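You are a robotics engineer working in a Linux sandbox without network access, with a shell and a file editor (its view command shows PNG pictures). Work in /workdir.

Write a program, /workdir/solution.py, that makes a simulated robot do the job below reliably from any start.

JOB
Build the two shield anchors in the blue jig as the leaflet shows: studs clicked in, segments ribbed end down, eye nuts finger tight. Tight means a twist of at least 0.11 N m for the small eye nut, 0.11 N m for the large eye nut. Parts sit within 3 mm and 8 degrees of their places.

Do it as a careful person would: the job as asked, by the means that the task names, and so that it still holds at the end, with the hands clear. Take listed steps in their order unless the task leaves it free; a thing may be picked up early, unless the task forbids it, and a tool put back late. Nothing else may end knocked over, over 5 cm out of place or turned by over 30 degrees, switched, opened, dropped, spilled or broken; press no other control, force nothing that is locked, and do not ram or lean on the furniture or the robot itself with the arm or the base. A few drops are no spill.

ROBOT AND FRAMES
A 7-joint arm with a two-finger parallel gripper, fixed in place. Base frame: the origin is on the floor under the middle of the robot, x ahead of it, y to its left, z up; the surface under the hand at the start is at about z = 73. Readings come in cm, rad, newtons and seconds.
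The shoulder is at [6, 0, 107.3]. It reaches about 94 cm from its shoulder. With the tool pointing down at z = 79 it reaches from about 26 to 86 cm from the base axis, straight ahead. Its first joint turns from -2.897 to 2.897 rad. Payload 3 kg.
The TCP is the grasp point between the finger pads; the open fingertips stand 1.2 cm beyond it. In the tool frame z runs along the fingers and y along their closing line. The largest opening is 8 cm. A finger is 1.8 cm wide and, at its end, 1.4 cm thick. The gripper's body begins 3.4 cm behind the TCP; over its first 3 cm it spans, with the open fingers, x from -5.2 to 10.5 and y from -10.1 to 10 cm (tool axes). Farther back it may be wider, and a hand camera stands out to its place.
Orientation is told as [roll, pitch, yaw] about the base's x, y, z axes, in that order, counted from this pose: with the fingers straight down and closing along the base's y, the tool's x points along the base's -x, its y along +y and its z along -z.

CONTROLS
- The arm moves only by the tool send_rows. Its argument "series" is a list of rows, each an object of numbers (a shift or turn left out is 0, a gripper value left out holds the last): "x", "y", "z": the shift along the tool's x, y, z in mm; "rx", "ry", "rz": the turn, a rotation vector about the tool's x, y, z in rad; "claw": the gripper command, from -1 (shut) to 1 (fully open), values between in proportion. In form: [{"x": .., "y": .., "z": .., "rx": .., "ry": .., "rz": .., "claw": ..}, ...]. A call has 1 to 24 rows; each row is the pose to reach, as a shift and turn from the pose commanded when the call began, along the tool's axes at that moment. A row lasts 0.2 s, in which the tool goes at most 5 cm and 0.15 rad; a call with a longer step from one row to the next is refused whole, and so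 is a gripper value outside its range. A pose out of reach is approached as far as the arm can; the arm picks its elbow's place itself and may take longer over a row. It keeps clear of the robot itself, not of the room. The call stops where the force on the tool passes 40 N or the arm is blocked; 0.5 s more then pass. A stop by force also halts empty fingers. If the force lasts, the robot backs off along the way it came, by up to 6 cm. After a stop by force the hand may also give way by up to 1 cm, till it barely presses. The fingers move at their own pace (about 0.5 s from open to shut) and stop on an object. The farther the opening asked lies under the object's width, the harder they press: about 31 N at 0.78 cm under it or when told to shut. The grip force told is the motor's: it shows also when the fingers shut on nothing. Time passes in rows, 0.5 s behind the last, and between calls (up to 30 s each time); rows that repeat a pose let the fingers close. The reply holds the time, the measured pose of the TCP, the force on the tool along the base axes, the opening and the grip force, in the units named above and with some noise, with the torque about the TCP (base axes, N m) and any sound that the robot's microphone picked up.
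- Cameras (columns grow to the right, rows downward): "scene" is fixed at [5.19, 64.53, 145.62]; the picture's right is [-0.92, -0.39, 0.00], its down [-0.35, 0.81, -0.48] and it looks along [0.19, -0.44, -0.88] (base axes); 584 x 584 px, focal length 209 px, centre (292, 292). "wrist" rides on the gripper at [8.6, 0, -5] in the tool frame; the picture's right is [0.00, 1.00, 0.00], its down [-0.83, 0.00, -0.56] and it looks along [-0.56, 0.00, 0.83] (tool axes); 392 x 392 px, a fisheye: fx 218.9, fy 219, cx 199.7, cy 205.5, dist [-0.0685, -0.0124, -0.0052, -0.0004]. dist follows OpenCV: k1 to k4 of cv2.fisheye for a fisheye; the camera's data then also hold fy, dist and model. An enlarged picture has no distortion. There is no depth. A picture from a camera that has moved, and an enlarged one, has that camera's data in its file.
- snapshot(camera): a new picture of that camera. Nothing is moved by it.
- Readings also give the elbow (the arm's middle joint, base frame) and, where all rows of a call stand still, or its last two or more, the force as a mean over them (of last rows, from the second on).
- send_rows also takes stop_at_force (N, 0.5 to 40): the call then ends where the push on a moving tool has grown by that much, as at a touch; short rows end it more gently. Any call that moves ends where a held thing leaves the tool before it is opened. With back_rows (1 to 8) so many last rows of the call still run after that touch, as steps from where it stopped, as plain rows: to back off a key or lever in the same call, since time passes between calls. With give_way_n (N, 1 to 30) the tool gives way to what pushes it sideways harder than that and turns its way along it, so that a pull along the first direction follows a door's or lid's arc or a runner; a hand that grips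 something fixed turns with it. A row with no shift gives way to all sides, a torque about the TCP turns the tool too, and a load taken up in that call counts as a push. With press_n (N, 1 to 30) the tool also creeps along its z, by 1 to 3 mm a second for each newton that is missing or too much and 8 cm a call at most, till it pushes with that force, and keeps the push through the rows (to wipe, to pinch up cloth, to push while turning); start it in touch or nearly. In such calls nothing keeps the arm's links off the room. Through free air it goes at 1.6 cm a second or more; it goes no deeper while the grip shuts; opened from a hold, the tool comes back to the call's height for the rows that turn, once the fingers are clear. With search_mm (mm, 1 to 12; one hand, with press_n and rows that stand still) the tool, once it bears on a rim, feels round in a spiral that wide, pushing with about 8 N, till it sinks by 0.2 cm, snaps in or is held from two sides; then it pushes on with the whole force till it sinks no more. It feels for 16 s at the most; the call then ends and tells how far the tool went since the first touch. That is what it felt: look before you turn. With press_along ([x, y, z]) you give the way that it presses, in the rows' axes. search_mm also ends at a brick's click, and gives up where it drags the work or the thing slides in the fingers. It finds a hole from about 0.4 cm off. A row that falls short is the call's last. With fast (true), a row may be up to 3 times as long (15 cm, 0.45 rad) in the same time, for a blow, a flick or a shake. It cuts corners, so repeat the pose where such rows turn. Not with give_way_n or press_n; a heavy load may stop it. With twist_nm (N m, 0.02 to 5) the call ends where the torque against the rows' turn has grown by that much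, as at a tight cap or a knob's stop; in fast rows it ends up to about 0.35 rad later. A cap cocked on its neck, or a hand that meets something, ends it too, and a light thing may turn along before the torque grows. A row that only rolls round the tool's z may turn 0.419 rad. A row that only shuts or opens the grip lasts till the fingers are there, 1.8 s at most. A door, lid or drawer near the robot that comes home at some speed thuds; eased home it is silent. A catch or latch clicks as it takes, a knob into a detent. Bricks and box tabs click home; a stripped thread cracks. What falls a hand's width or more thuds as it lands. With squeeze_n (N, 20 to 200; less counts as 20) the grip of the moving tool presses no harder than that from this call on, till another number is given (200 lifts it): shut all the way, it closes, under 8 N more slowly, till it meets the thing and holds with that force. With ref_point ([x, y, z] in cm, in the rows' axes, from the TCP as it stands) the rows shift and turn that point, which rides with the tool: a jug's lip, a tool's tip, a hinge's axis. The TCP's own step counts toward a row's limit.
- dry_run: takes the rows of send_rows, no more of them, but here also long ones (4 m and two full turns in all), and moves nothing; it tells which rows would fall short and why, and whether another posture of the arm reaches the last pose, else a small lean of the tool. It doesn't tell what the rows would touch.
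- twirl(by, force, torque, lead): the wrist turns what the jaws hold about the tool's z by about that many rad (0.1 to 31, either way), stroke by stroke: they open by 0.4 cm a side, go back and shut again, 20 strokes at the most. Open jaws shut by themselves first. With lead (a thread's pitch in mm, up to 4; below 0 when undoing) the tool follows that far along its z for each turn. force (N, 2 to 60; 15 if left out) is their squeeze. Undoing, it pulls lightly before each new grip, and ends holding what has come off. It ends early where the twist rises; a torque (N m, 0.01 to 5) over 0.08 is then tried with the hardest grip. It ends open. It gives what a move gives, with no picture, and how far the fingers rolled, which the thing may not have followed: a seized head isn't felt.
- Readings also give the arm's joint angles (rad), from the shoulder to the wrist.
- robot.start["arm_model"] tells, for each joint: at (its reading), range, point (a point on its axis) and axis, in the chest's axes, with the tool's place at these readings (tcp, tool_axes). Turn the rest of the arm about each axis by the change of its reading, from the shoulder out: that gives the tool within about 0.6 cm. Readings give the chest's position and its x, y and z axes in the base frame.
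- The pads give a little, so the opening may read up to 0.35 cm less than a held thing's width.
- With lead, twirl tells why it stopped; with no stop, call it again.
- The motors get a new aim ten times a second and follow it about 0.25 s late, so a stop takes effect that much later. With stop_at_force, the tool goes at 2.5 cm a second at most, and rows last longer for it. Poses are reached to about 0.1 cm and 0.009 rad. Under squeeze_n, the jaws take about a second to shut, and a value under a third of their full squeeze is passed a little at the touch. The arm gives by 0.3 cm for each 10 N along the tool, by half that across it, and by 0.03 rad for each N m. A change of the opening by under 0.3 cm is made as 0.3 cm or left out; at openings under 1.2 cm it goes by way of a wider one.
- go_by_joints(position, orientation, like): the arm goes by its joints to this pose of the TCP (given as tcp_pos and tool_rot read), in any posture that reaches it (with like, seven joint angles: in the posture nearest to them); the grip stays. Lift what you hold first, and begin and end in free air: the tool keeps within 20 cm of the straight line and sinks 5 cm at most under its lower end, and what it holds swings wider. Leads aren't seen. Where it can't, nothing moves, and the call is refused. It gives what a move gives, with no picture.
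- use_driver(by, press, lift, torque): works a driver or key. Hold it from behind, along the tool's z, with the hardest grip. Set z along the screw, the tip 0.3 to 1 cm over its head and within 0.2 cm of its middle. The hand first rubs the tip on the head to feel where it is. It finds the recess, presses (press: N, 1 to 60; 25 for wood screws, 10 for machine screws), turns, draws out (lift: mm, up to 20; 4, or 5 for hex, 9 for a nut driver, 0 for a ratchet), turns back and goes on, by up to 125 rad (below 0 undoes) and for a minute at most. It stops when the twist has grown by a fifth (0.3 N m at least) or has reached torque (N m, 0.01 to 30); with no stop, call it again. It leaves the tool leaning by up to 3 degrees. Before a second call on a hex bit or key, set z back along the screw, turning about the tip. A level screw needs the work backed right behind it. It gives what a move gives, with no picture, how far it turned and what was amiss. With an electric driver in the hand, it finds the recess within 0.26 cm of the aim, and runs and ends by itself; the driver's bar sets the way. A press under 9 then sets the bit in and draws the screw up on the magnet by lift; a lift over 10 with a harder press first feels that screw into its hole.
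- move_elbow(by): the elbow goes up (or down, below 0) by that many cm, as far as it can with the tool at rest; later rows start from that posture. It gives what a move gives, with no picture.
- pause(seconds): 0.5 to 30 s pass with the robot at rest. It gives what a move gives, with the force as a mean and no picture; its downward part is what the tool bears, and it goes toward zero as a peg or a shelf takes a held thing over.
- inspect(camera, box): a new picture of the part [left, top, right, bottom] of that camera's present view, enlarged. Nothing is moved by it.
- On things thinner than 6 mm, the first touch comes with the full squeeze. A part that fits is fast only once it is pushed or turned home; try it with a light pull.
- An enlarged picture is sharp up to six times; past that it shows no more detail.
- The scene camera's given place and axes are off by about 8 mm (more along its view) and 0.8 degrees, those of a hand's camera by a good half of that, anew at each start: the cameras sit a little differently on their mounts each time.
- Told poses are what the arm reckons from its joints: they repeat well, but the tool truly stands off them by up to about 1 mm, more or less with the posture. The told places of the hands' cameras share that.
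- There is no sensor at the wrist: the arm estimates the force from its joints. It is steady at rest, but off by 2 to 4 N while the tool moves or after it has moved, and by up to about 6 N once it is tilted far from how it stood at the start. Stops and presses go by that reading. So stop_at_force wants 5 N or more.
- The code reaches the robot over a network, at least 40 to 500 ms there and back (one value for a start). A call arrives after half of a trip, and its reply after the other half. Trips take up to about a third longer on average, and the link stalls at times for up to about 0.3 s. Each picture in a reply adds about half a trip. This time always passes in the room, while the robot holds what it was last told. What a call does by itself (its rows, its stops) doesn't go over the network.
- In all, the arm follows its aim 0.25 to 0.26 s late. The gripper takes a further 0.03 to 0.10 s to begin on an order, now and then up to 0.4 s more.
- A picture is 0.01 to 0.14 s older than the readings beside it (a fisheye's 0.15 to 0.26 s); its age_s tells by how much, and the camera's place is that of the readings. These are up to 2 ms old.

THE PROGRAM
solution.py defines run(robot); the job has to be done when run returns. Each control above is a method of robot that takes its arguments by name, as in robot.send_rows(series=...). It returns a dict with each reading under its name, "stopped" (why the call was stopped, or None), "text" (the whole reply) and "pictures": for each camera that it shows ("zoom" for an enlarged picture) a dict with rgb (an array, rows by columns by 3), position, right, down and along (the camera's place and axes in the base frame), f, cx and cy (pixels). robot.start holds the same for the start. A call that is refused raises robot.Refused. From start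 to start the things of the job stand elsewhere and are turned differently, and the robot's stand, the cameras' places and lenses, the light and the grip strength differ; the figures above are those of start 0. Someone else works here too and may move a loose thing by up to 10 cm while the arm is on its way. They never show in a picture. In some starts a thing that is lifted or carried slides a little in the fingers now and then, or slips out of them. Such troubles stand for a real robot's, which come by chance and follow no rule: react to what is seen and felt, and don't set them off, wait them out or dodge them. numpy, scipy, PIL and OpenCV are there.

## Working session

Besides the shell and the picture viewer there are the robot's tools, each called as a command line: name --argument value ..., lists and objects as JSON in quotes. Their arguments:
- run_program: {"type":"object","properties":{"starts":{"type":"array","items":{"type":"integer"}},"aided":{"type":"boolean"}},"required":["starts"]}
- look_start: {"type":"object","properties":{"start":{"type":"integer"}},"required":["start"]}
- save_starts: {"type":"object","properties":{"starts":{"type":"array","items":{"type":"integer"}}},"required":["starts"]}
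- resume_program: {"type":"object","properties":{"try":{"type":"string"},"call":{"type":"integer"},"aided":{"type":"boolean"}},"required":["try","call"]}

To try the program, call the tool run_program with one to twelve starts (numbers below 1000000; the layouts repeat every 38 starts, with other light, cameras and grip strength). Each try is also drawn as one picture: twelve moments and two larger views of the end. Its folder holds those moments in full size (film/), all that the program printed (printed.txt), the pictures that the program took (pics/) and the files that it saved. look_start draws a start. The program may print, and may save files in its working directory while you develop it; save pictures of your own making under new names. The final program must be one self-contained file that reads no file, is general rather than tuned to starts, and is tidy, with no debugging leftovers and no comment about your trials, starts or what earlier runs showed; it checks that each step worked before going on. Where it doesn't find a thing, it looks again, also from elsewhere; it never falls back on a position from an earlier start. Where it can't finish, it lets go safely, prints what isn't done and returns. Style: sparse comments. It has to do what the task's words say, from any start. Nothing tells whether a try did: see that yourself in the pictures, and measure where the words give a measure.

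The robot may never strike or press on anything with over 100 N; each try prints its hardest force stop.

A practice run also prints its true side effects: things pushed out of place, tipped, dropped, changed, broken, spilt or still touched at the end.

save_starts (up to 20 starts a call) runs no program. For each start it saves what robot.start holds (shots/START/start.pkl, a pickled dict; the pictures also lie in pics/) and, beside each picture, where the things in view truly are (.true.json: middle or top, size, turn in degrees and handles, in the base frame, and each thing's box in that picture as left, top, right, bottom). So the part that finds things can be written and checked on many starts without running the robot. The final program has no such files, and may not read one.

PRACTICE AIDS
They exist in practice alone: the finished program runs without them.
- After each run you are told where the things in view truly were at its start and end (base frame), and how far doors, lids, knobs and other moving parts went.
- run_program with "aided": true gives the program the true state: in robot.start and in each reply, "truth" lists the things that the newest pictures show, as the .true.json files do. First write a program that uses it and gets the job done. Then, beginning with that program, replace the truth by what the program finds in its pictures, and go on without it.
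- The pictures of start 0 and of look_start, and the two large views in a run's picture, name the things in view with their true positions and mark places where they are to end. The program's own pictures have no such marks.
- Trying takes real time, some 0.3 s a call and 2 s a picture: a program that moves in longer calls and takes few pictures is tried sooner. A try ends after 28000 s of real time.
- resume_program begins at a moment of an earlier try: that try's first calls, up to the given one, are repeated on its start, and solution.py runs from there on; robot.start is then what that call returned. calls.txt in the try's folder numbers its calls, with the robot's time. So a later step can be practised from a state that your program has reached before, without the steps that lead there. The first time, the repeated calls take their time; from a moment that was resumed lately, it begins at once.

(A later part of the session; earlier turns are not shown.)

View /workdir/tmp/a.png

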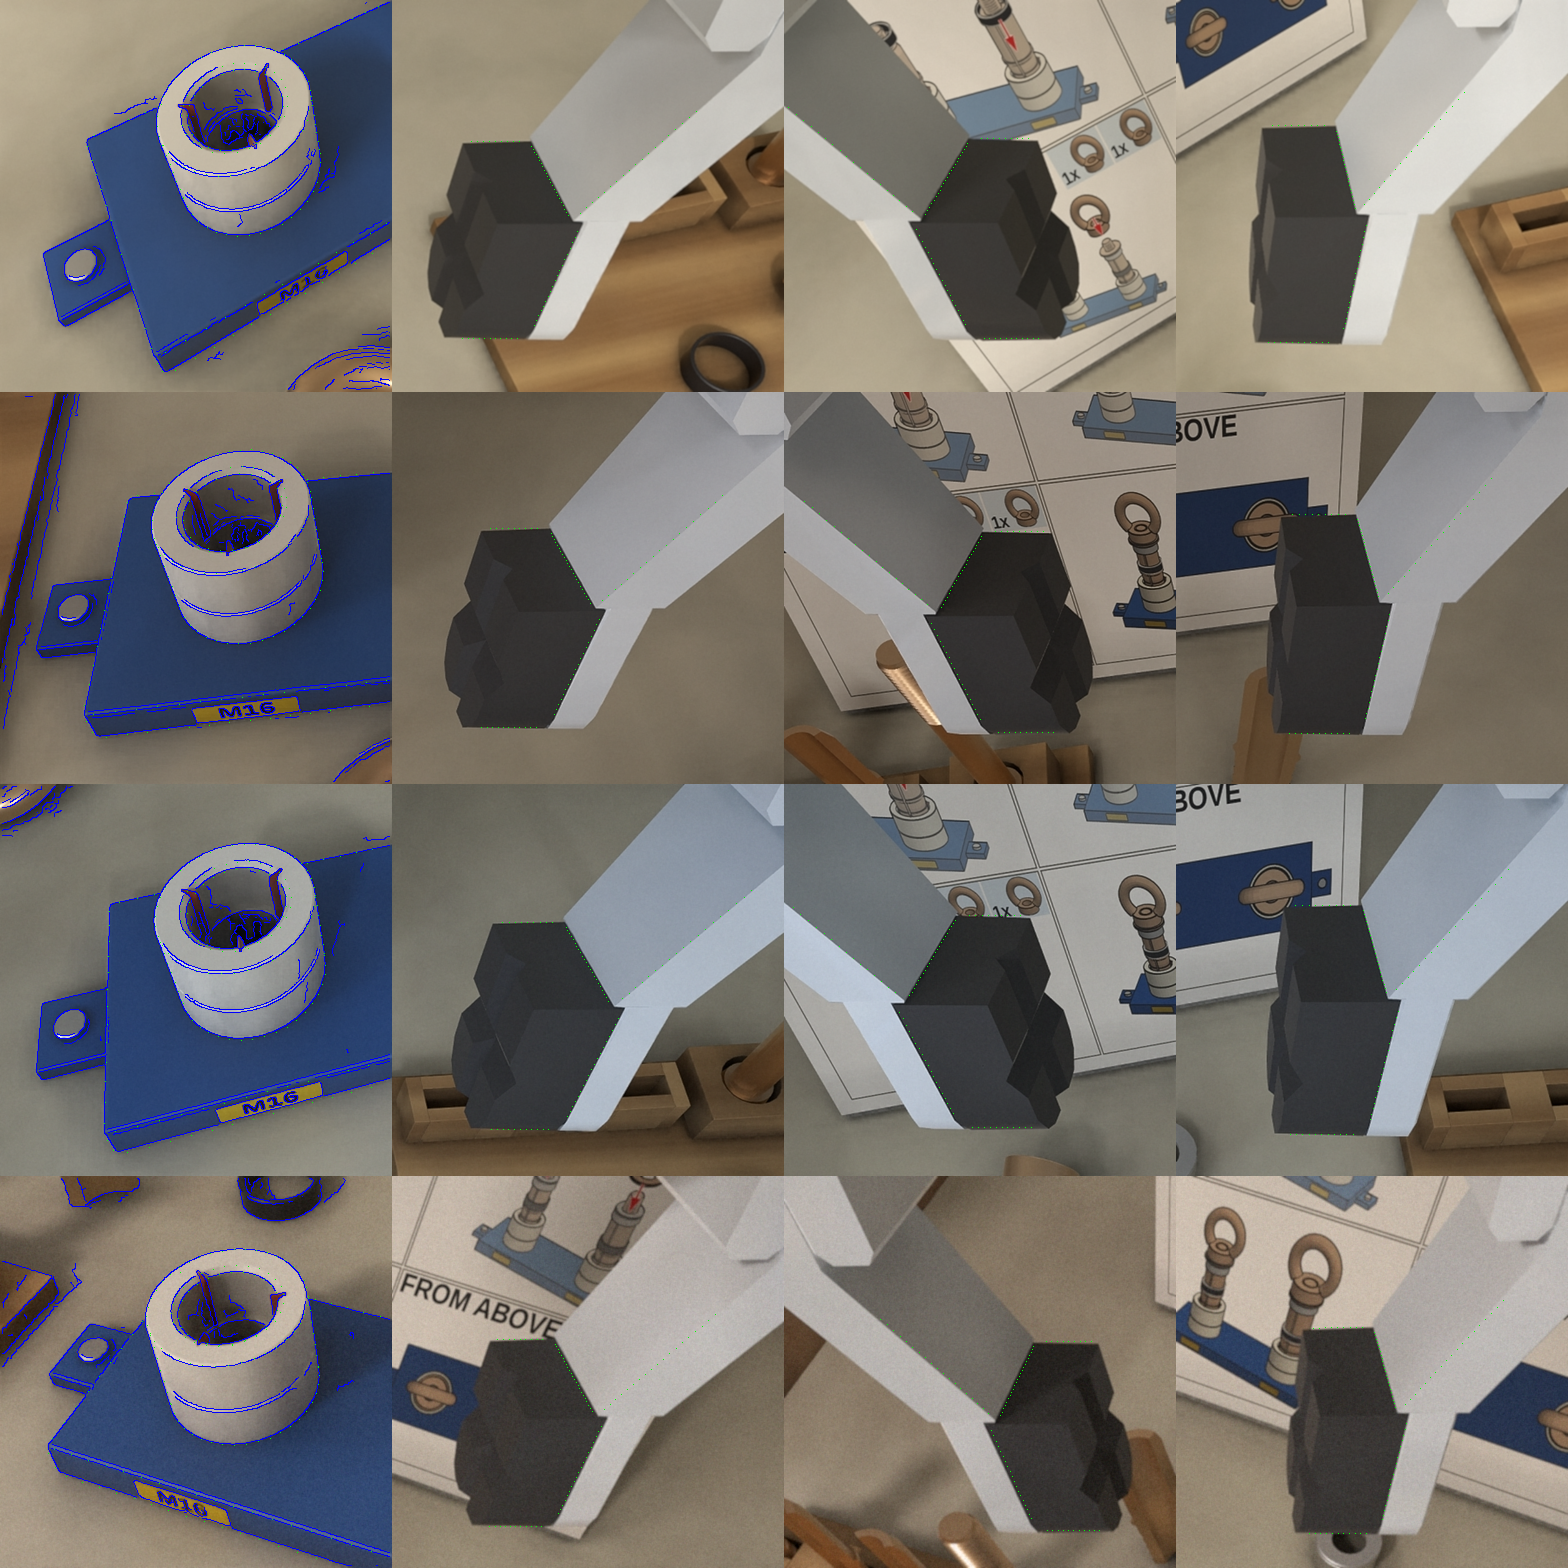

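```bash
cd /workdir && ls && cat src/a_geom.py src/b_models.py
```

```text
build.sh
ds.py
lib.py
m1.py
m2.py
m3.py
m4.py
m5.py
meas.py
mont.py
pics
runs
s2.py
shots
show.py
solution.py
src
start0
survey.py
t1.py
tmp
"""Builds two shield anchors in the blue jig. Lengths are in cm, angles in rad."""
import functools
import itertools

import cv2
import numpy as np
from scipy import ndimage
from scipy.optimize import least_squares
from scipy.spatial.transform import Rotation

DEG = np.pi / 180
EX, EY, EZ = np.eye(3)


# ---------------------------------------------------------------- poses

def rot(vector):
    return cv2.Rodrigues(np.asarray(vector, float))[0]


def rotvec(matrix):
    return Rotation.from_matrix(matrix).as_rotvec()


def norm(v):
    return np.linalg.norm(v, axis=-1)


def unit(v):
    return v / np.maximum(norm(v), 1e-9)[..., None]


def heading(angle):
    return np.stack([np.cos(angle), np.sin(angle), np.zeros_like(angle)], -1)


def wrap(angle):
    return (angle + np.pi) % (2 * np.pi) - np.pi


def angle_between(a, b):
    return np.arccos(np.clip(unit(a) @ unit(b), -1, 1))


def turn_onto(a, b):
    axis = np.cross(a, b)
    if norm(axis) < 1e-6:
        axis = np.cross(a, EX if abs(a[0]) < 0.9 else EY)
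    return rot(unit(axis) * angle_between(a, b))


class Pose:
    def __init__(self, p=(0, 0, 0), R=None):
        self.p = np.array(p, float)
        self.R = np.eye(3) if R is None else R

    def __matmul__(self, other):
        return Pose(self.p + self.R @ other.p, self.R @ other.R)

    def __call__(self, points):
        return np.asarray(points) @ self.R.T + self.p

    def local(self, points):
        return (np.asarray(points) - self.p) @ self.R

    def inv(self):
        return Pose(-self.R.T @ self.p, self.R.T)

    def shifted(self, by):
        return Pose(self.p + by, self.R)

    def turned(self, R, about=None):
        about = self.p if about is None else about
        return Pose(about + R @ (self.p - about), R @ self.R)

    def toward(self, other, part):
        return Pose(self.p + part * (other.p - self.p),
                    self.R @ rot(part * rotvec(self.R.T @ other.R)))

    @property
    def z(self):
        return self.R[:, 2]


# ---------------------------------------------------------------- solids
# Each solid gives its signed distance and its edges (points, tangents) as seen from an eye.

def line_samples(a, b, step):
    a, b = np.asarray(a, float), np.asarray(b, float)
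    n = max(1, int(round(norm(b - a) / step)))
    return a + np.outer((np.arange(n) + 0.5) / n, b - a), np.tile(unit(b - a), (n, 1))


def join(pieces):
    return tuple(np.concatenate(column) for column in zip(*pieces))


class Lathe:
    """An anticlockwise (radius, height, crease) profile swept about z by +-half from +x."""
    CELL = 0.02

    def __init__(self, profile, half=np.pi, at=(0, 0, 0), step=0.25):
        self.profile = np.array(profile, float)
        self.half, self.at, self.step = half, np.array(at, float), step
        corners = self.profile[:, :2]
        self.sides = list(zip(corners, np.roll(corners, -1, 0)))
        pieces = []
        for r, z, crease in self.profile:
            if crease:
                n = int(max(8, 2 * half * r / step * crease))
                a = ((np.arange(n) + 0.5) / n * 2 - 1) * half
                pieces.append((r * heading(a) + z * EZ, heading(a + np.pi / 2)))
        if half < np.pi:
            for a, b in self.sides:
                if norm(b - a) > 0.25:
                    pieces += [self.meridian(a, b, s * half) for s in (-1, 1)]
        self.creases = join(pieces)
        self.low = corners[:, 1].min() - 1
        size = (corners.max(0) - [0, self.low] + 1) / self.CELL
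        mask = np.zeros((int(size[1]), int(size[0])), np.uint8)
        cv2.fillPoly(mask, [np.round((corners - [0, self.low]) / self.CELL).astype(np.int32)], 1)
        edt = ndimage.distance_transform_edt
        self.field = ((edt(1 - mask) - np.maximum(edt(mask) - 1, 0)) * self.CELL).astype('f4')

    def meridian(self, a, b, angle):
        u = heading(angle)
        step = self.step * (1.5 if norm(b - a) > 1.5 else 0.6)
        return line_samples(a[0] * u + a[1] * EZ, b[0] * u + b[1] * EZ, step)

    def edges(self, eye):
        eye = eye - self.at
        pieces = [self.creases]
        rho, phi = np.hypot(*eye[:2]) + 1e-6, np.arctan2(eye[1], eye[0])
        for a, b in self.sides:
            if b[1] - a[1] > 0.25:
                c = (a[0] + (b[0] - a[0]) / (b[1] - a[1]) * (eye[2] - a[1])) / rho
                if abs(c) < 1:
                    angles = wrap(phi + np.arccos(c) * np.array([-1, 1]))
                    pieces += [self.meridian(a, b, x) for x in angles if abs(x) <= self.half]
        points, tangents = join(pieces)
        return points + self.at, tangents

    def distance(self, points):
        x, y, z = (points[..., k] - self.at[k] for k in range(3))
        r = np.sqrt(x * x + y * y)
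        rows, cols = self.field.shape
        i = np.clip((z - self.low) / self.CELL + 0.5, 0, rows - 1).astype(int)
        j = np.minimum(r / self.CELL + 0.5, cols - 1).astype(int)
        d = self.field[i, j]
        if self.half < np.pi:
            d = np.maximum(d, np.abs(y) * np.cos(self.half) - x * np.sin(self.half))
        return d

    def surface(self, step):
        points = []
        for a, b in self.sides:
            for r, z in np.linspace(a, b, int(norm(b - a) / step) + 1, endpoint=False):
                angles = np.linspace(-self.half, self.half, int(2 * self.half * r / step) + 2)
                points.append(r * heading(angles) + z * EZ + self.at)
        return np.concatenate(points)


class Hoop:
    """A torus in the xz plane that reaches +-half from its top."""

    def __init__(self, radius, tube, height, half):
        self.radius, self.tube, self.height, self.half = radius, tube, height, half

    def spine(self, step):
        a = np.linspace(-self.half, self.half, int(2 * self.half * self.radius / step) + 2)
        out = np.stack([np.sin(a), 0 * a, np.cos(a)], -1)
        return self.radius * out + self.height * EZ, out

    def edges(self, eye):
        centres, out = self.spine(0.3)
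        along = np.cross(EY, out)
        v = eye - centres
        v -= along * np.sum(v * along, -1, keepdims=True)
        a = np.minimum(self.tube / norm(v), 1)[:, None]
        side = np.sqrt(1 - a * a) * np.cross(along, unit(v))
        normals = np.concatenate([a * unit(v) + side, a * unit(v) - side])
        points = np.tile(centres, (2, 1)) + self.tube * normals
        return points, unit(np.cross(normals, eye - points))

    def distance(self, points):
        x, y, z = points[..., 0], points[..., 1], points[..., 2] - self.height
        d = np.sqrt((np.sqrt(x * x + z * z) - self.radius) ** 2 + y * y) - self.tube
        return np.maximum(d, np.abs(x) * np.cos(self.half) - z * np.sin(self.half))

    def surface(self, step):
        centres, out = self.spine(step)
        return np.concatenate([centres + self.tube * (np.cos(a) * out + np.sin(a) * EY)
                               for a in np.arange(8) * np.pi / 4])


class Box:
    def __init__(self, low, high, step=0.6):
        self.low, self.high, self.step = np.array(low, float), np.array(high, float), step
        self.corners = np.where(list(np.ndindex(2, 2, 2)), self.high, self.low)

    def creases(self):
        return join([line_samples(self.corners[k], self.corners[k + bit], self.step)
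                     for k in range(8) for bit in (1, 2, 4) if not k & bit])

    def edges(self, eye):
        return self.creases

    def distance(self, points):
        d = np.maximum(self.low - points, points - self.high)
        return np.maximum(np.maximum(d[..., 0], d[..., 1]), d[..., 2])

    def surface(self, step):
        axes = [np.linspace(a, b, int((b - a) / step) + 2) for a, b in zip(self.low, self.high)]
        points = np.stack(np.meshgrid(*axes), -1).reshape(-1, 3)
        return points[self.distance(points) > -1e-6]


class Shape:
    def __init__(self, kind, solids, **dims):
        self.kind, self.solids = kind, solids
        self.__dict__.update(dims)
        points = np.concatenate([s.surface(0.5) for s in solids])
        self.points = points[np.unique(np.round(points / 0.3), axis=0, return_index=True)[1]]
        self.middle = (points.min(0) + points.max(0)) / 2
        self.reach = norm(points - self.middle).max()

    def distance(self, points):
        return np.minimum.reduce([s.distance(points) for s in self.solids])

    def hides(self, points, eye, margin=-0.012):
        """Which points are hidden from the eye by this shape (all in its own frame)."""
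        rays = unit(eye - points)
        nearest = np.sum((self.middle - points) * rays, -1)
        chord = (self.reach + 0.5) ** 2 - norm(self.middle - points) ** 2 + nearest ** 2
        half = np.sqrt(np.maximum(chord, 0))
        first = np.maximum(nearest - half, 0.05)
        last = np.minimum(nearest + half, norm(eye - points))
        hit = np.flatnonzero(last > first)
        steps = np.linspace(0, 1, 40) ** np.where(first[hit] > 0.05, 1, 2)[:, None]
        t = first[hit, None] + steps * (last - first)[hit, None]
        hidden = np.zeros(len(points), bool)
        if len(hit):
            hidden[hit] = self.distance(points[hit, None] + t[..., None] * rays[hit, None]).min(1) < margin
        return hidden

    def edges(self, eye):
        points, tangents = join([s.edges(eye) for s in self.solids])
        seen = ~self.hides(points, eye)
        return points[seen], tangents[seen]


class Body:
    def __init__(self, shape, pose, score=0.0):
        self.shape, self.pose, self.score = shape, pose, score

    @property
    def middle(self):
        return self.pose(self.shape.middle)

    @property
    def points(self):
        return self.pose(self.shape.points)

    def hides(self, points, eye, margin):
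        return self.shape.hides(self.pose.local(points), self.pose.local(eye), margin)


# ---------------------------------------------------------------- the things of the job

TABLE_Z = 73.0
CUP_X = (-6.5, 6.5)
CUP_TOP = 5.0
BOARD_TOP = 0.9
RACK_TOP = 2.7
SLOTS_X = (1.5, -3.5, -8.5)
SIZES = ("small", "large")


def make_parts(size):
    r = (0.8, 1.0)[size]
    tall, long = (10.8, 12.3)[size], (7.4, 8.6)[size]
    inner, outer = r + 0.04, 1.5 * r + 0.22

    def part(kind, finish, solids, **dims):
        return Shape(kind, solids, size=size, finish=finish, name=f"{SIZES[size]} {kind}", **dims)

    def ring(kind, finish, hole, rim, height, bevel):
        profile = [(hole, bevel, 1), (rim, bevel, 1), (rim, height - bevel, 1), (hole, height - bevel, 1)]
        if kind == "ferrule":
            profile[:1] = [(hole, height - 0.3, 1), (rim - 0.14, height - 0.3, 0), (rim - 0.14, bevel, 1)]
        return part(kind, finish, [Lathe(profile)], rim=rim, height=height)

    stud = Lathe([(0, 0, 0), (1.5 * r, 0, 1), (1.5 * r, 1.2, 1), (r - 0.02, 2.2, 0), (r - 0.02, tall - 3.6, 0),
                  (r - 0.05, tall - 3.6, 0), (r - 0.05, tall - 0.13, 0), (r - 0.15, tall, 2), (0, tall, 0)])
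    segment = Lathe([(inner + 0.2, 0, 1), (outer, 0, 1), (outer, 3.25, 0), (outer + 0.16, 3.45, 0),
                     (outer + 0.16, 3.65, 1), (outer, 3.65, 0), (outer, long - 0.62, 0.6),
                     (outer - 0.22, long, 1.5), (inner, long, 1.5), (inner, 0.8, 0)], 54 * DEG)
    collar = Lathe([(r, 0.04, 1), (2.2 * r, 0.04, 1), (2.2 * r, 1.6 * r - 0.04, 1), (r, 1.6 * r - 0.04, 1)])
    parts = [part("stud", "bronze", [stud], rim=r, height=tall),
             part("segment", "bronze", [segment], rim=outer, height=long, inner=inner),
             ring("band", "black", outer + 0.05, outer + 0.21, 1.0, 0.03),
             ring("ferrule", "steel", r + 0.055, outer + 0.19, 1.2, 0.01),
             ring("washer", "bronze", r + 0.05, outer + 0.58, 0.3, 0.04),
             part("eye nut", "bronze", [collar, Hoop(2.9 * r, 0.8 * r, 3.56 * r, 2.3)], rim=2.2 * r,
                  height=7.26 * r, unit=r)]
    return {p.kind: p for p in parts}


def make_jig():
    solids = [Box((-11, -4, 0), (11, 4, 1.4))]
    for x, r in zip(CUP_X, (2.3, 2.6)):
        solids.append(Lathe([(r - 0.86, 1.4, 0), (r, 1.4, 1), (r, CUP_TOP, 1), (r - 0.7, CUP_TOP, 1),
                             (r - 0.86, CUP_TOP - 0.14, 1)], at=(x, 0, 0), step=0.35))
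    return Shape("jig", solids)


def make_board(size):
    block, rack = (2.2, 2.5)[size], (1.3, 1.4)[size]
    ends = (1.9, 2.25)[size]
    return Shape("board", [Box((-11.5, -11, 0), (11.5, 11, BOARD_TOP)),
                           Box((-8.5 - ends, 8 - rack, BOARD_TOP), (1.5 + ends, 8 + rack, RACK_TOP)),
                           Box((7.5 - block, 8 - block, BOARD_TOP), (7.5 + block, 8 + block, RACK_TOP))])


class FingerEdges(Shape):
    """The edges of the two fingers that the wrist camera sees well."""
    LINES = [((0.88, 0.96, -0.45), (0.88, 0.96, 0.85)), ((0.8, 0.84, -0.53), (-0.8, 0.84, -0.53)),
             ((-0.88, 0.1, -0.53), (-0.88, 0.75, -0.53)), ((0.88, 0.1, 1.01), (0.88, 0.85, 1.01)),
             ((0.88, 0.88, -0.6), (0.88, 1.6, -1.7))]

    def __init__(self, opening):
        out = opening / 2 * EY
        self.lines = join([line_samples((a + out) * (1, s, 1), (b + out) * (1, s, 1), 0.07)
                           for a, b in self.LINES for s in (-1, 1)])
        self.middle = np.zeros(3)

    def edges(self, eye):
        return self.lines


class Hand(Shape):
    """The gripper as boxes in the tool frame, its fingers swept from one opening to another."""
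    BODY = [Box((-2.1, -10.3, -6.5), (2.1, 10.3, -3.4)), Box((-3.0, -10.3, -12.3), (3.0, 10.3, -6.0)),
            Box((-5.3, -1.7, -8.2), (0, 1.7, -4.1)), Box((6.8, -1.8, -8.4), (10.7, 1.8, -4.3)),
            Box((0, -1, -9.8), (8, 1, -6.5)), Box((-4.5, -8.8, -15.6), (4.5, 4.5, -10.3))]
    FINGER = [((-0.9, 0, -0.6), (0.9, 1.45, 1.2)), ((-1.0, 0.8, -1.4), (1.0, 2.15, -0.55)),
              ((-1.05, 1.3, -3.4), (1.05, 2.65, -1.4))]

    def __init__(self, opening, shut=None):
        shut = opening if shut is None else shut
        self.fingers = []
        for low, high in self.FINGER:
            ends = np.array([low + shut / 2 * EY, high + opening / 2 * EY])
            self.fingers += [Box(x.min(0), x.max(0)) for x in (ends, ends * (1, -1, 1))]
        self.solids = self.fingers
        self.middle, self.reach = np.array([0, 0, -1.0]), opening / 2 + 3.6


PARTS = [make_parts(size) for size in (0, 1)]
BOARDS = [make_board(size) for size in (0, 1)]
JIG = make_jig()
LEAFLET = Shape("leaflet", [Box((-21, 0, 0.3), (21, 0.3, 30), 1.0)])
```

```bash
cd /workdir && cat src/c_kin.py src/d_vision.py
```

```text
# ---------------------------------------------------------------- arm kinematics

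TOOL_DOWN = np.diag([-1.0, 1.0, -1.0])


def tool_axes(yaw, lean=0.0):
    """Fingers down, then leant by lean to point along the heading yaw; the camera trails."""
    return rot(yaw * EZ) @ rot(-lean * EY) @ TOOL_DOWN


class Kinematics:
    STRETCHED = 0.62

    def __init__(self, start):
        model = start["arm_model"]
        chest = Pose(start["chest position"], np.array(start["chest axes"]).T)
        self.at = np.array(model["at"])
        self.points = chest(model["point"])
        self.axes = unit(np.array(model["axis"]) @ chest.R.T)
        self.tool = chest @ Pose(model["tcp"], rot(rotvec(np.array(model["tool_axes"]).T)))
        self.low, self.high = (np.array(model["range"]) + [0.1, -0.1]).T
        self.low[3] = self.STRETCHED
        self.shoulder = self.points[0]
        self.cross = np.array([np.cross(np.eye(3), a) for a in self.axes])

    def bearing(self, point):
        return np.arctan2(point[1] - self.shoulder[1], point[0] - self.shoulder[0])

    def radius(self, point):
        return norm(point[..., :2] - self.shoulder[:2])

    def forward(self, q):
        """Tool points, tool axes, joint points and joint axes for rows of joint angles."""
        d = (q - self.at)[..., None, None]
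        turns = np.eye(3) + np.sin(d) * self.cross + (1 - np.cos(d)) * (self.cross @ self.cross)
        R, p = np.tile(np.eye(3), (len(q), 1, 1)), np.tile(self.shoulder, (len(q), 1))
        points, axes = [], []
        for k, link in enumerate(np.diff([*self.points, self.tool.p], axis=0)):
            points.append(p)
            axes.append(R @ self.axes[k])
            R = R @ turns[:, k]
            p = p + R @ link
        return p, R @ self.tool.R, np.stack(points, 1), np.stack(axes, 1)

    def solve(self, poses, seeds, relax=0.0, rounds=14):
        """Joint angles near the seeds that reach the poses, and which of them do."""
        goal_p, goal_R = np.array([x.p for x in poses]), np.array([x.R for x in poses])
        q = np.array(seeds, float)
        for k in range(rounds + 1):
            p, R, points, axes = self.forward(q)
            error = np.c_[(goal_p - p) / 30, rotvec(goal_R @ R.transpose(0, 2, 1))]
            if k == rounds or (not relax and norm(error).max() < 1e-3):
                return q, norm(error) < 3e-3
            Jt = np.concatenate([np.cross(axes, p[:, None] - points) / 30, axes], -1)
            J = Jt.transpose(0, 2, 1)
            drift = -q * [0, 0, 1, 0, 0.1, 0, 0] * relax * (k < rounds - 6)
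            rest = error[..., None] - J @ drift[..., None]
            step = drift + (Jt @ np.linalg.solve(J @ Jt + 2e-3 * np.eye(6), rest))[..., 0]
            step *= np.minimum(1, 0.6 / (np.abs(step).max(1, keepdims=True) + 1e-9))
            q = np.clip(q + step, self.low, self.high)

    def strain(self, q):
        room = np.minimum(q - self.low, self.high - q)
        return (q ** 2 @ [0, 0, 0.6, 0, 0.06, 0, 0] + 0.02 * (q[..., 6] + 0.8) ** 2
                + 4 * np.sum(np.maximum(0.3 - room, 0) ** 2, -1))

    def postures(self, poses):
        """The easiest elbow-up posture for each pose and its strain (inf if out of reach)."""
        wrists = [(0, 1.0, 0.6), (0, 1.0, -2.2), (1.7, 0.8, -2.0), (-1.7, 0.8, 0.9), (1.7, 0.8, 0.9),
                  (-1.7, 0.8, -2.0)]
        seeds = [(self.bearing(x.p), 0.5, 0, 1.8, *w) for x in poses for w in wrists]
        q, ok = self.solve([x for x in poses for _ in wrists], seeds, 0.4, 22)
        strain = np.where(ok & (np.abs(q[:, 2]) < 0.9), self.strain(q), np.inf).reshape(len(poses), -1)
        return q.reshape(len(poses), -1, 7)[np.arange(len(poses)), strain.argmin(1)], strain.min(1)


# ---------------------------------------------------------------- pictures and model fitting

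class Picture:
    BINS = 8
    OUTSIDE = 255

    def __init__(self, data, mount=Pose(), fingers=None):
        axes = np.array([data["right"], data["down"], data["along"]]).T
        self.told = Pose(data["position"], rot(rotvec(axes)))
        self.pose = self.told @ mount
        self.f, self.centre = data["f"], np.array([data["cx"], data["cy"]]) - 0.5
        self.fisheye = data["dist"] if data.get("model") == "fisheye" else None
        self.rgb = np.asarray(data["rgb"])
        self.size = np.array(self.rgb.shape[1::-1])
        self.fingers = fingers

    def pixels(self, points, pose=None):
        v = (pose or self.pose).local(points)
        if self.fisheye is None:
            return v[..., :2] / np.maximum(v[..., 2:], 0.1) * self.f + self.centre
        off = np.minimum(np.arctan2(norm(v[..., :2]), v[..., 2]), 1.4)
        off = off * np.polyval([*self.fisheye[::-1], 1], off * off)
        return unit(v[..., :2]) * off[..., None] * self.f + self.centre

    def shows(self, points, border=4):
        pixels = self.pixels(points)
        return np.all((pixels > border) & (pixels < self.size - 1 - border), -1)

    def scale(self, point):
        return self.f / max(self.pose.local(point)[2], 1)

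    def tones(self):
        """Log brightness and two log colour ratios."""
        smooth = cv2.GaussianBlur(self.rgb.astype('f4'), (0, 0), 0.8)
        tones = np.log(smooth + 25) @ np.float32([[0.3, 0.5, 0.2], [2, -2, 0], [0, 1.5, -1.5]]).T
        tones[..., 1:] = cv2.GaussianBlur(tones[..., 1:], (0, 0), 0.9)
        return tones

    def gradient(self):
        gx, gy = (cv2.Sobel(self.tones, -1, *order, scale=1 / 8) for order in ((1, 0), (0, 1)))
        a, b = np.sum(gx * gx - gy * gy, -1), 2 * np.sum(gx * gy, -1)
        return np.sqrt(np.hypot(a, b)), np.arctan2(b, a) / 2

    def grain(self):
        return max(float(np.percentile(self.gradient[0], 35)), 0.0025)

    def gaps(self):
        """For each edge direction, the distance to the nearest such edge in quarter pixels."""
        strength, angle = self.gradient
        strength = np.maximum(strength - 0.5 * cv2.GaussianBlur(strength, (0, 0), 3), 0) / self.grain
        dx, dy = (np.int16(30 * strength * f(angle)) for f in (np.cos, np.sin))
        edge = cv2.Canny(dx, dy, 45, 110, L2gradient=True) > 0
        gaps = np.full((self.BINS, *edge.shape), self.OUTSIDE, np.uint8)
        for k in range(self.BINS):
            alike = edge & (np.cos(2 * (angle - k * np.pi / self.BINS)) > np.cos(42 * DEG))
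            gap = cv2.distanceTransform(np.uint8(~alike), cv2.DIST_L2, 3)
            gaps[k, 2:-2, 2:-2] = 4 * np.minimum(gap, 63)[2:-2, 2:-2]
        return gaps

    def sample(self, image, pixels):
        return cv2.remap(image, np.float32(pixels), None, cv2.INTER_LINEAR, borderMode=cv2.BORDER_REPLICATE)

    def normals(self, points, tangents):
        along = unit(self.pixels(points + 0.01 * tangents) - self.pixels(points))
        return along[:, ::-1] * (1, -1)

    def clear(self, points, others):
        seen = np.ones(len(points), bool)
        for other in others:
            seen &= ~other.hides(points, self.pose.p, -0.06)
        if self.fingers:
            seen &= ~self.fingers.hides(points, self.pose.p, 0.04)
        return seen

    def outline(self, body, others=()):
        points, tangents = body.shape.edges(body.pose.local(self.pose.p))
        points, tangents = body.pose(points), tangents @ body.pose.R.T
        seen = self.clear(points, others)
        return points[seen], tangents[seen]

    def match(self, points, tangents, reach):
        """Pixels to the nearest good edge across each tangent, its quality, and pixels per cm of shift."""
        pixels, normals = self.pixels(points), self.normals(points, tangents)
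        reach = max(2.0, reach * self.scale(points.mean(0)))
        steps = np.arange(-np.ceil(2 * reach) - 2, np.ceil(2 * reach) + 2.1, 0.5)
        line = pixels[:, None] + normals[:, None] * steps[:, None]
        along = normals[:, None, ::-1] * (1, -1)
        profile = sum(self.sample(self.tones, line + k * along) for k in (-3, -1.5, 0, 1.5, 3)) / 5
        slope = norm(profile[:, 2:] - profile[:, :-2])
        left, mid, right, steps = slope[:, :-2], slope[:, 1:-1], slope[:, 2:], steps[2:-2]
        quality = ((mid > left) & (mid >= right)) * mid ** 2 / (mid ** 2 + (2.5 * self.grain) ** 2)
        best = np.argmax(quality * mid ** 0.3 * np.exp(-0.5 * (steps / reach) ** 2), 1)
        at = np.arange(len(best)), best
        offsets = steps[best] + np.clip(0.25 * (right - left)[at] / ((2 * mid - left - right)[at] + 1e-9), -1, 1)
        gain = np.stack([np.sum((self.pixels(points + 0.01 * e) - pixels) * normals, 1) for e in np.eye(3)], 1)
        return offsets, quality[at], gain * 100

    def votes(self, points, tangents, shifts, blur):
        """Edge support for the points at each shift, and how many of them lie in the picture."""
        normals = self.normals(points, tangents)
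        bins = np.round(np.arctan2(normals[:, 1], normals[:, 0]) * self.BINS / np.pi).astype('i4') % self.BINS
        x, y, z = np.float32(self.pose.local(points)).T[:, None] + np.float32(shifts @ self.pose.R).T[..., None]
        zoom = np.float32(self.f) / np.maximum(z, 1)
        width, height = map(int, self.size)
        cols = np.clip(x * zoom + np.float32(self.centre[0] + 0.5), 0, width - 1).astype('i4')
        rows = np.clip(y * zoom + np.float32(self.centre[1] + 0.5), 0, height - 1).astype('i4')
        gaps = self.gaps.take((bins * height + rows) * width + cols)
        sigma = 4 * max(1.0, blur * self.scale(points.mean(0)))
        worth = np.exp(-0.5 * (np.arange(256, dtype='f4') / np.float32(sigma)) ** 2)
        worth[self.OUTSIDE] = 0
        return worth.take(gaps).sum(1), np.sum(gaps != self.OUTSIDE, 1)


def grid(reach, step):
    axes = [np.arange(-round(r / step), round(r / step) + 1) * step for r in reach]
    return np.stack(np.meshgrid(*axes, indexing='ij'), -1).reshape(-1, len(reach))


def thin(points, tangents, count):
    keep = np.linspace(0, len(points) - 1, min(count, len(points))).astype(int)
    return points[keep], tangents[keep]


def slide(body, pictures, shifts, blur, others=(), count=90):
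    """The body at the shift that the pictures' edges support best."""
    votes, seen = np.zeros(len(shifts)), np.full(len(shifts), 0.15 * count)
    for picture in pictures:
        points, tangents = picture.outline(body, others)
        near = picture.shows(points, -norm(shifts).max() * picture.scale(body.middle))
        if near.sum() > 8:
            more = picture.votes(*thin(points[near], tangents[near], count), shifts, blur)
            votes, seen = votes + more[0], seen + more[1]
    best = np.argmax(votes / seen)
    return Body(body.shape, body.pose.shifted(shifts[best]), (votes / seen)[best])


def edge_rows(picture, points, tangents, reach):
    """Robustly weighted least-squares terms of the edges in one picture, and their agreement."""
    offsets, quality, gain = picture.match(points, tangents, reach)
    scale = picture.scale(points.mean(0))
    sigma = max(0.7, 0.5 * reach * scale)
    weight = np.sqrt(quality / (1 + (offsets / sigma) ** 2) * min(1, 50 / len(points))) / sigma
    agreement = quality * np.exp(-0.5 * (offsets / max(0.9, 0.02 * scale)) ** 2)
    return gain * weight[:, None], offsets * weight, agreement


def fit(body, pictures, spread, others=(), reach=0.25, axes=np.eye(3)):
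    """Fits the pose to the edges. Spread is its prior error: shifts and turns along the given axes."""
    prior, pose = body.pose, body.pose
    frame = np.kron(np.eye(2), axes.T) / np.array(spread)[:, None]
    slack = np.zeros((len(pictures), 3))
    stiffness = np.repeat([25.0] * (len(pictures) - 1) + [100.0], 3)
    for k, part in enumerate((1, 1, 0.6, 0.6, 0.35, 0.2, 0.1, 0.1)):
        if k % 3 == 0:
            outlines = [picture.outline(Body(body.shape, pose), others) for picture in pictures]
            outlines = [(pose.local(points), tangents @ pose.R) for points, tangents in outlines]
        middle = pose(body.shape.middle)
        rows = [np.c_[frame, np.zeros((6, slack.size))], np.c_[np.zeros((slack.size, 6)), np.diag(stiffness)]]
        goals = [frame @ np.r_[body.middle - middle, rotvec(prior.R @ pose.R.T)], -stiffness * slack.ravel()]
        agreement = [np.zeros(10)]
        for n, (picture, (points, tangents)) in enumerate(zip(pictures, outlines)):
            points, tangents = pose(points) + slack[n], tangents @ pose.R.T
            inside = picture.shows(points)
            if inside.sum() > 8:
                gain, offsets, agree = edge_rows(picture, points[inside], tangents[inside], max(reach * part, 0.03))
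                rows.append(np.c_[gain, np.cross(points[inside] - middle, gain), np.kron(np.eye(len(slack))[n], gain)])
                goals.append(offsets)
                agreement.append(agree)
        A, b = np.concatenate(rows), np.concatenate(goals)
        step = np.linalg.solve(A.T @ A, A.T @ b)
        pose = pose.turned(rot(step[3:6]), middle).shifted(step[:3])
        slack += step[6:].reshape(-1, 3)
    return Body(body.shape, pose, np.concatenate(agreement).mean())


def best_of(bodies):
    return max(bodies, key=lambda body: body.score)


def calibrate(jig, jig_pictures, finger_pictures):
    """The wrist camera's true pose on its told one, and the jig, from views of the jig and the fingers."""
    targets = [(p, jig, 1.6) for p in jig_pictures]
    targets += [(p, Body(FingerEdges(opening), p.fingers.pose), 1.2) for p, opening in finger_pictures]
    mount, pose, slack = Pose(), jig.pose, np.zeros((len(targets), 3))

    def placed(body):
        return Body(JIG, pose) if body is jig else body

    def adjust(terms):
        nonlocal mount, pose, slack
        spread = np.array([1.0] * 3 + [0.015] * 3 + [5, 5, 0.3, 0.002, 0.002, 0.1])
        stiffness = np.repeat([16.0 if body is jig else 60.0 for _, body, _ in targets], 3)
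        rows = [np.diag(np.r_[1 / spread, stiffness])]
        error = np.r_[mount.p, rotvec(mount.R), pose.p - jig.pose.p, rotvec(pose.R @ jig.pose.R.T)]
        trust = 1 / np.sqrt(1 + np.repeat(norm(slack), 3) ** 2 * (stiffness / 3) ** 2)
        rows[0][12:] *= trust[:, None]
        goals = [-np.r_[error / spread, stiffness * trust * slack.ravel()]]
        for n, ((picture, body, _), (points, gain, offsets)) in enumerate(zip(targets, terms)):
            turned = gain @ picture.pose.R
            of_jig = np.c_[gain, np.cross(points - pose.p, gain)] * (body is jig)
            rows.append(np.c_[-turned, -np.cross(picture.pose.local(points), turned), of_jig,
                              np.kron(np.eye(len(slack))[n], gain)])
            goals.append(offsets)
        A, b = np.concatenate(rows), np.concatenate(goals)
        step = np.linalg.solve(A.T @ A, A.T @ b)
        mount = mount @ Pose(step[:3], rot(step[3:6]))
        pose = pose.turned(rot(step[9:12])).shifted(step[6:9])
        slack = slack + step[12:].reshape(-1, 3)
        for picture, _, _ in targets:
            picture.pose = picture.told @ mount

    for wide in (1, 0.5, 0.2):
        for n, (picture, body, far) in enumerate(targets):
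            step = wide * far / 12
            shifts = grid((wide * far, wide * far, wide * far / 3), step) * (1, 1, 4)
            shifts = shifts @ turn_onto(EZ, body.pose.p - picture.pose.p).T
            slack[n] = slide(placed(body), [picture], shifts, step).pose.p - placed(body).pose.p
        for reach in (0.2, 0.15, 0.1, 0.06, 0.04, 0.03):
            terms, scores = [], []
            for n, (picture, body, _) in enumerate(targets):
                points, tangents = body.shape.edges(placed(body).pose.local(picture.pose.p))
                points, tangents = placed(body).pose(points) + slack[n], tangents @ placed(body).pose.R.T
                inside = picture.shows(points)
                gain, offsets, agreement = edge_rows(picture, points[inside], tangents[inside], reach)
                terms.append((points[inside], gain, offsets))
                scores.append(agreement.mean())
            adjust(terms)
    DEBUG['cal'] = slack, scores
    return mount, Body(JIG, pose, np.median(scores) * (np.median(norm(slack)) < 0.15))
```

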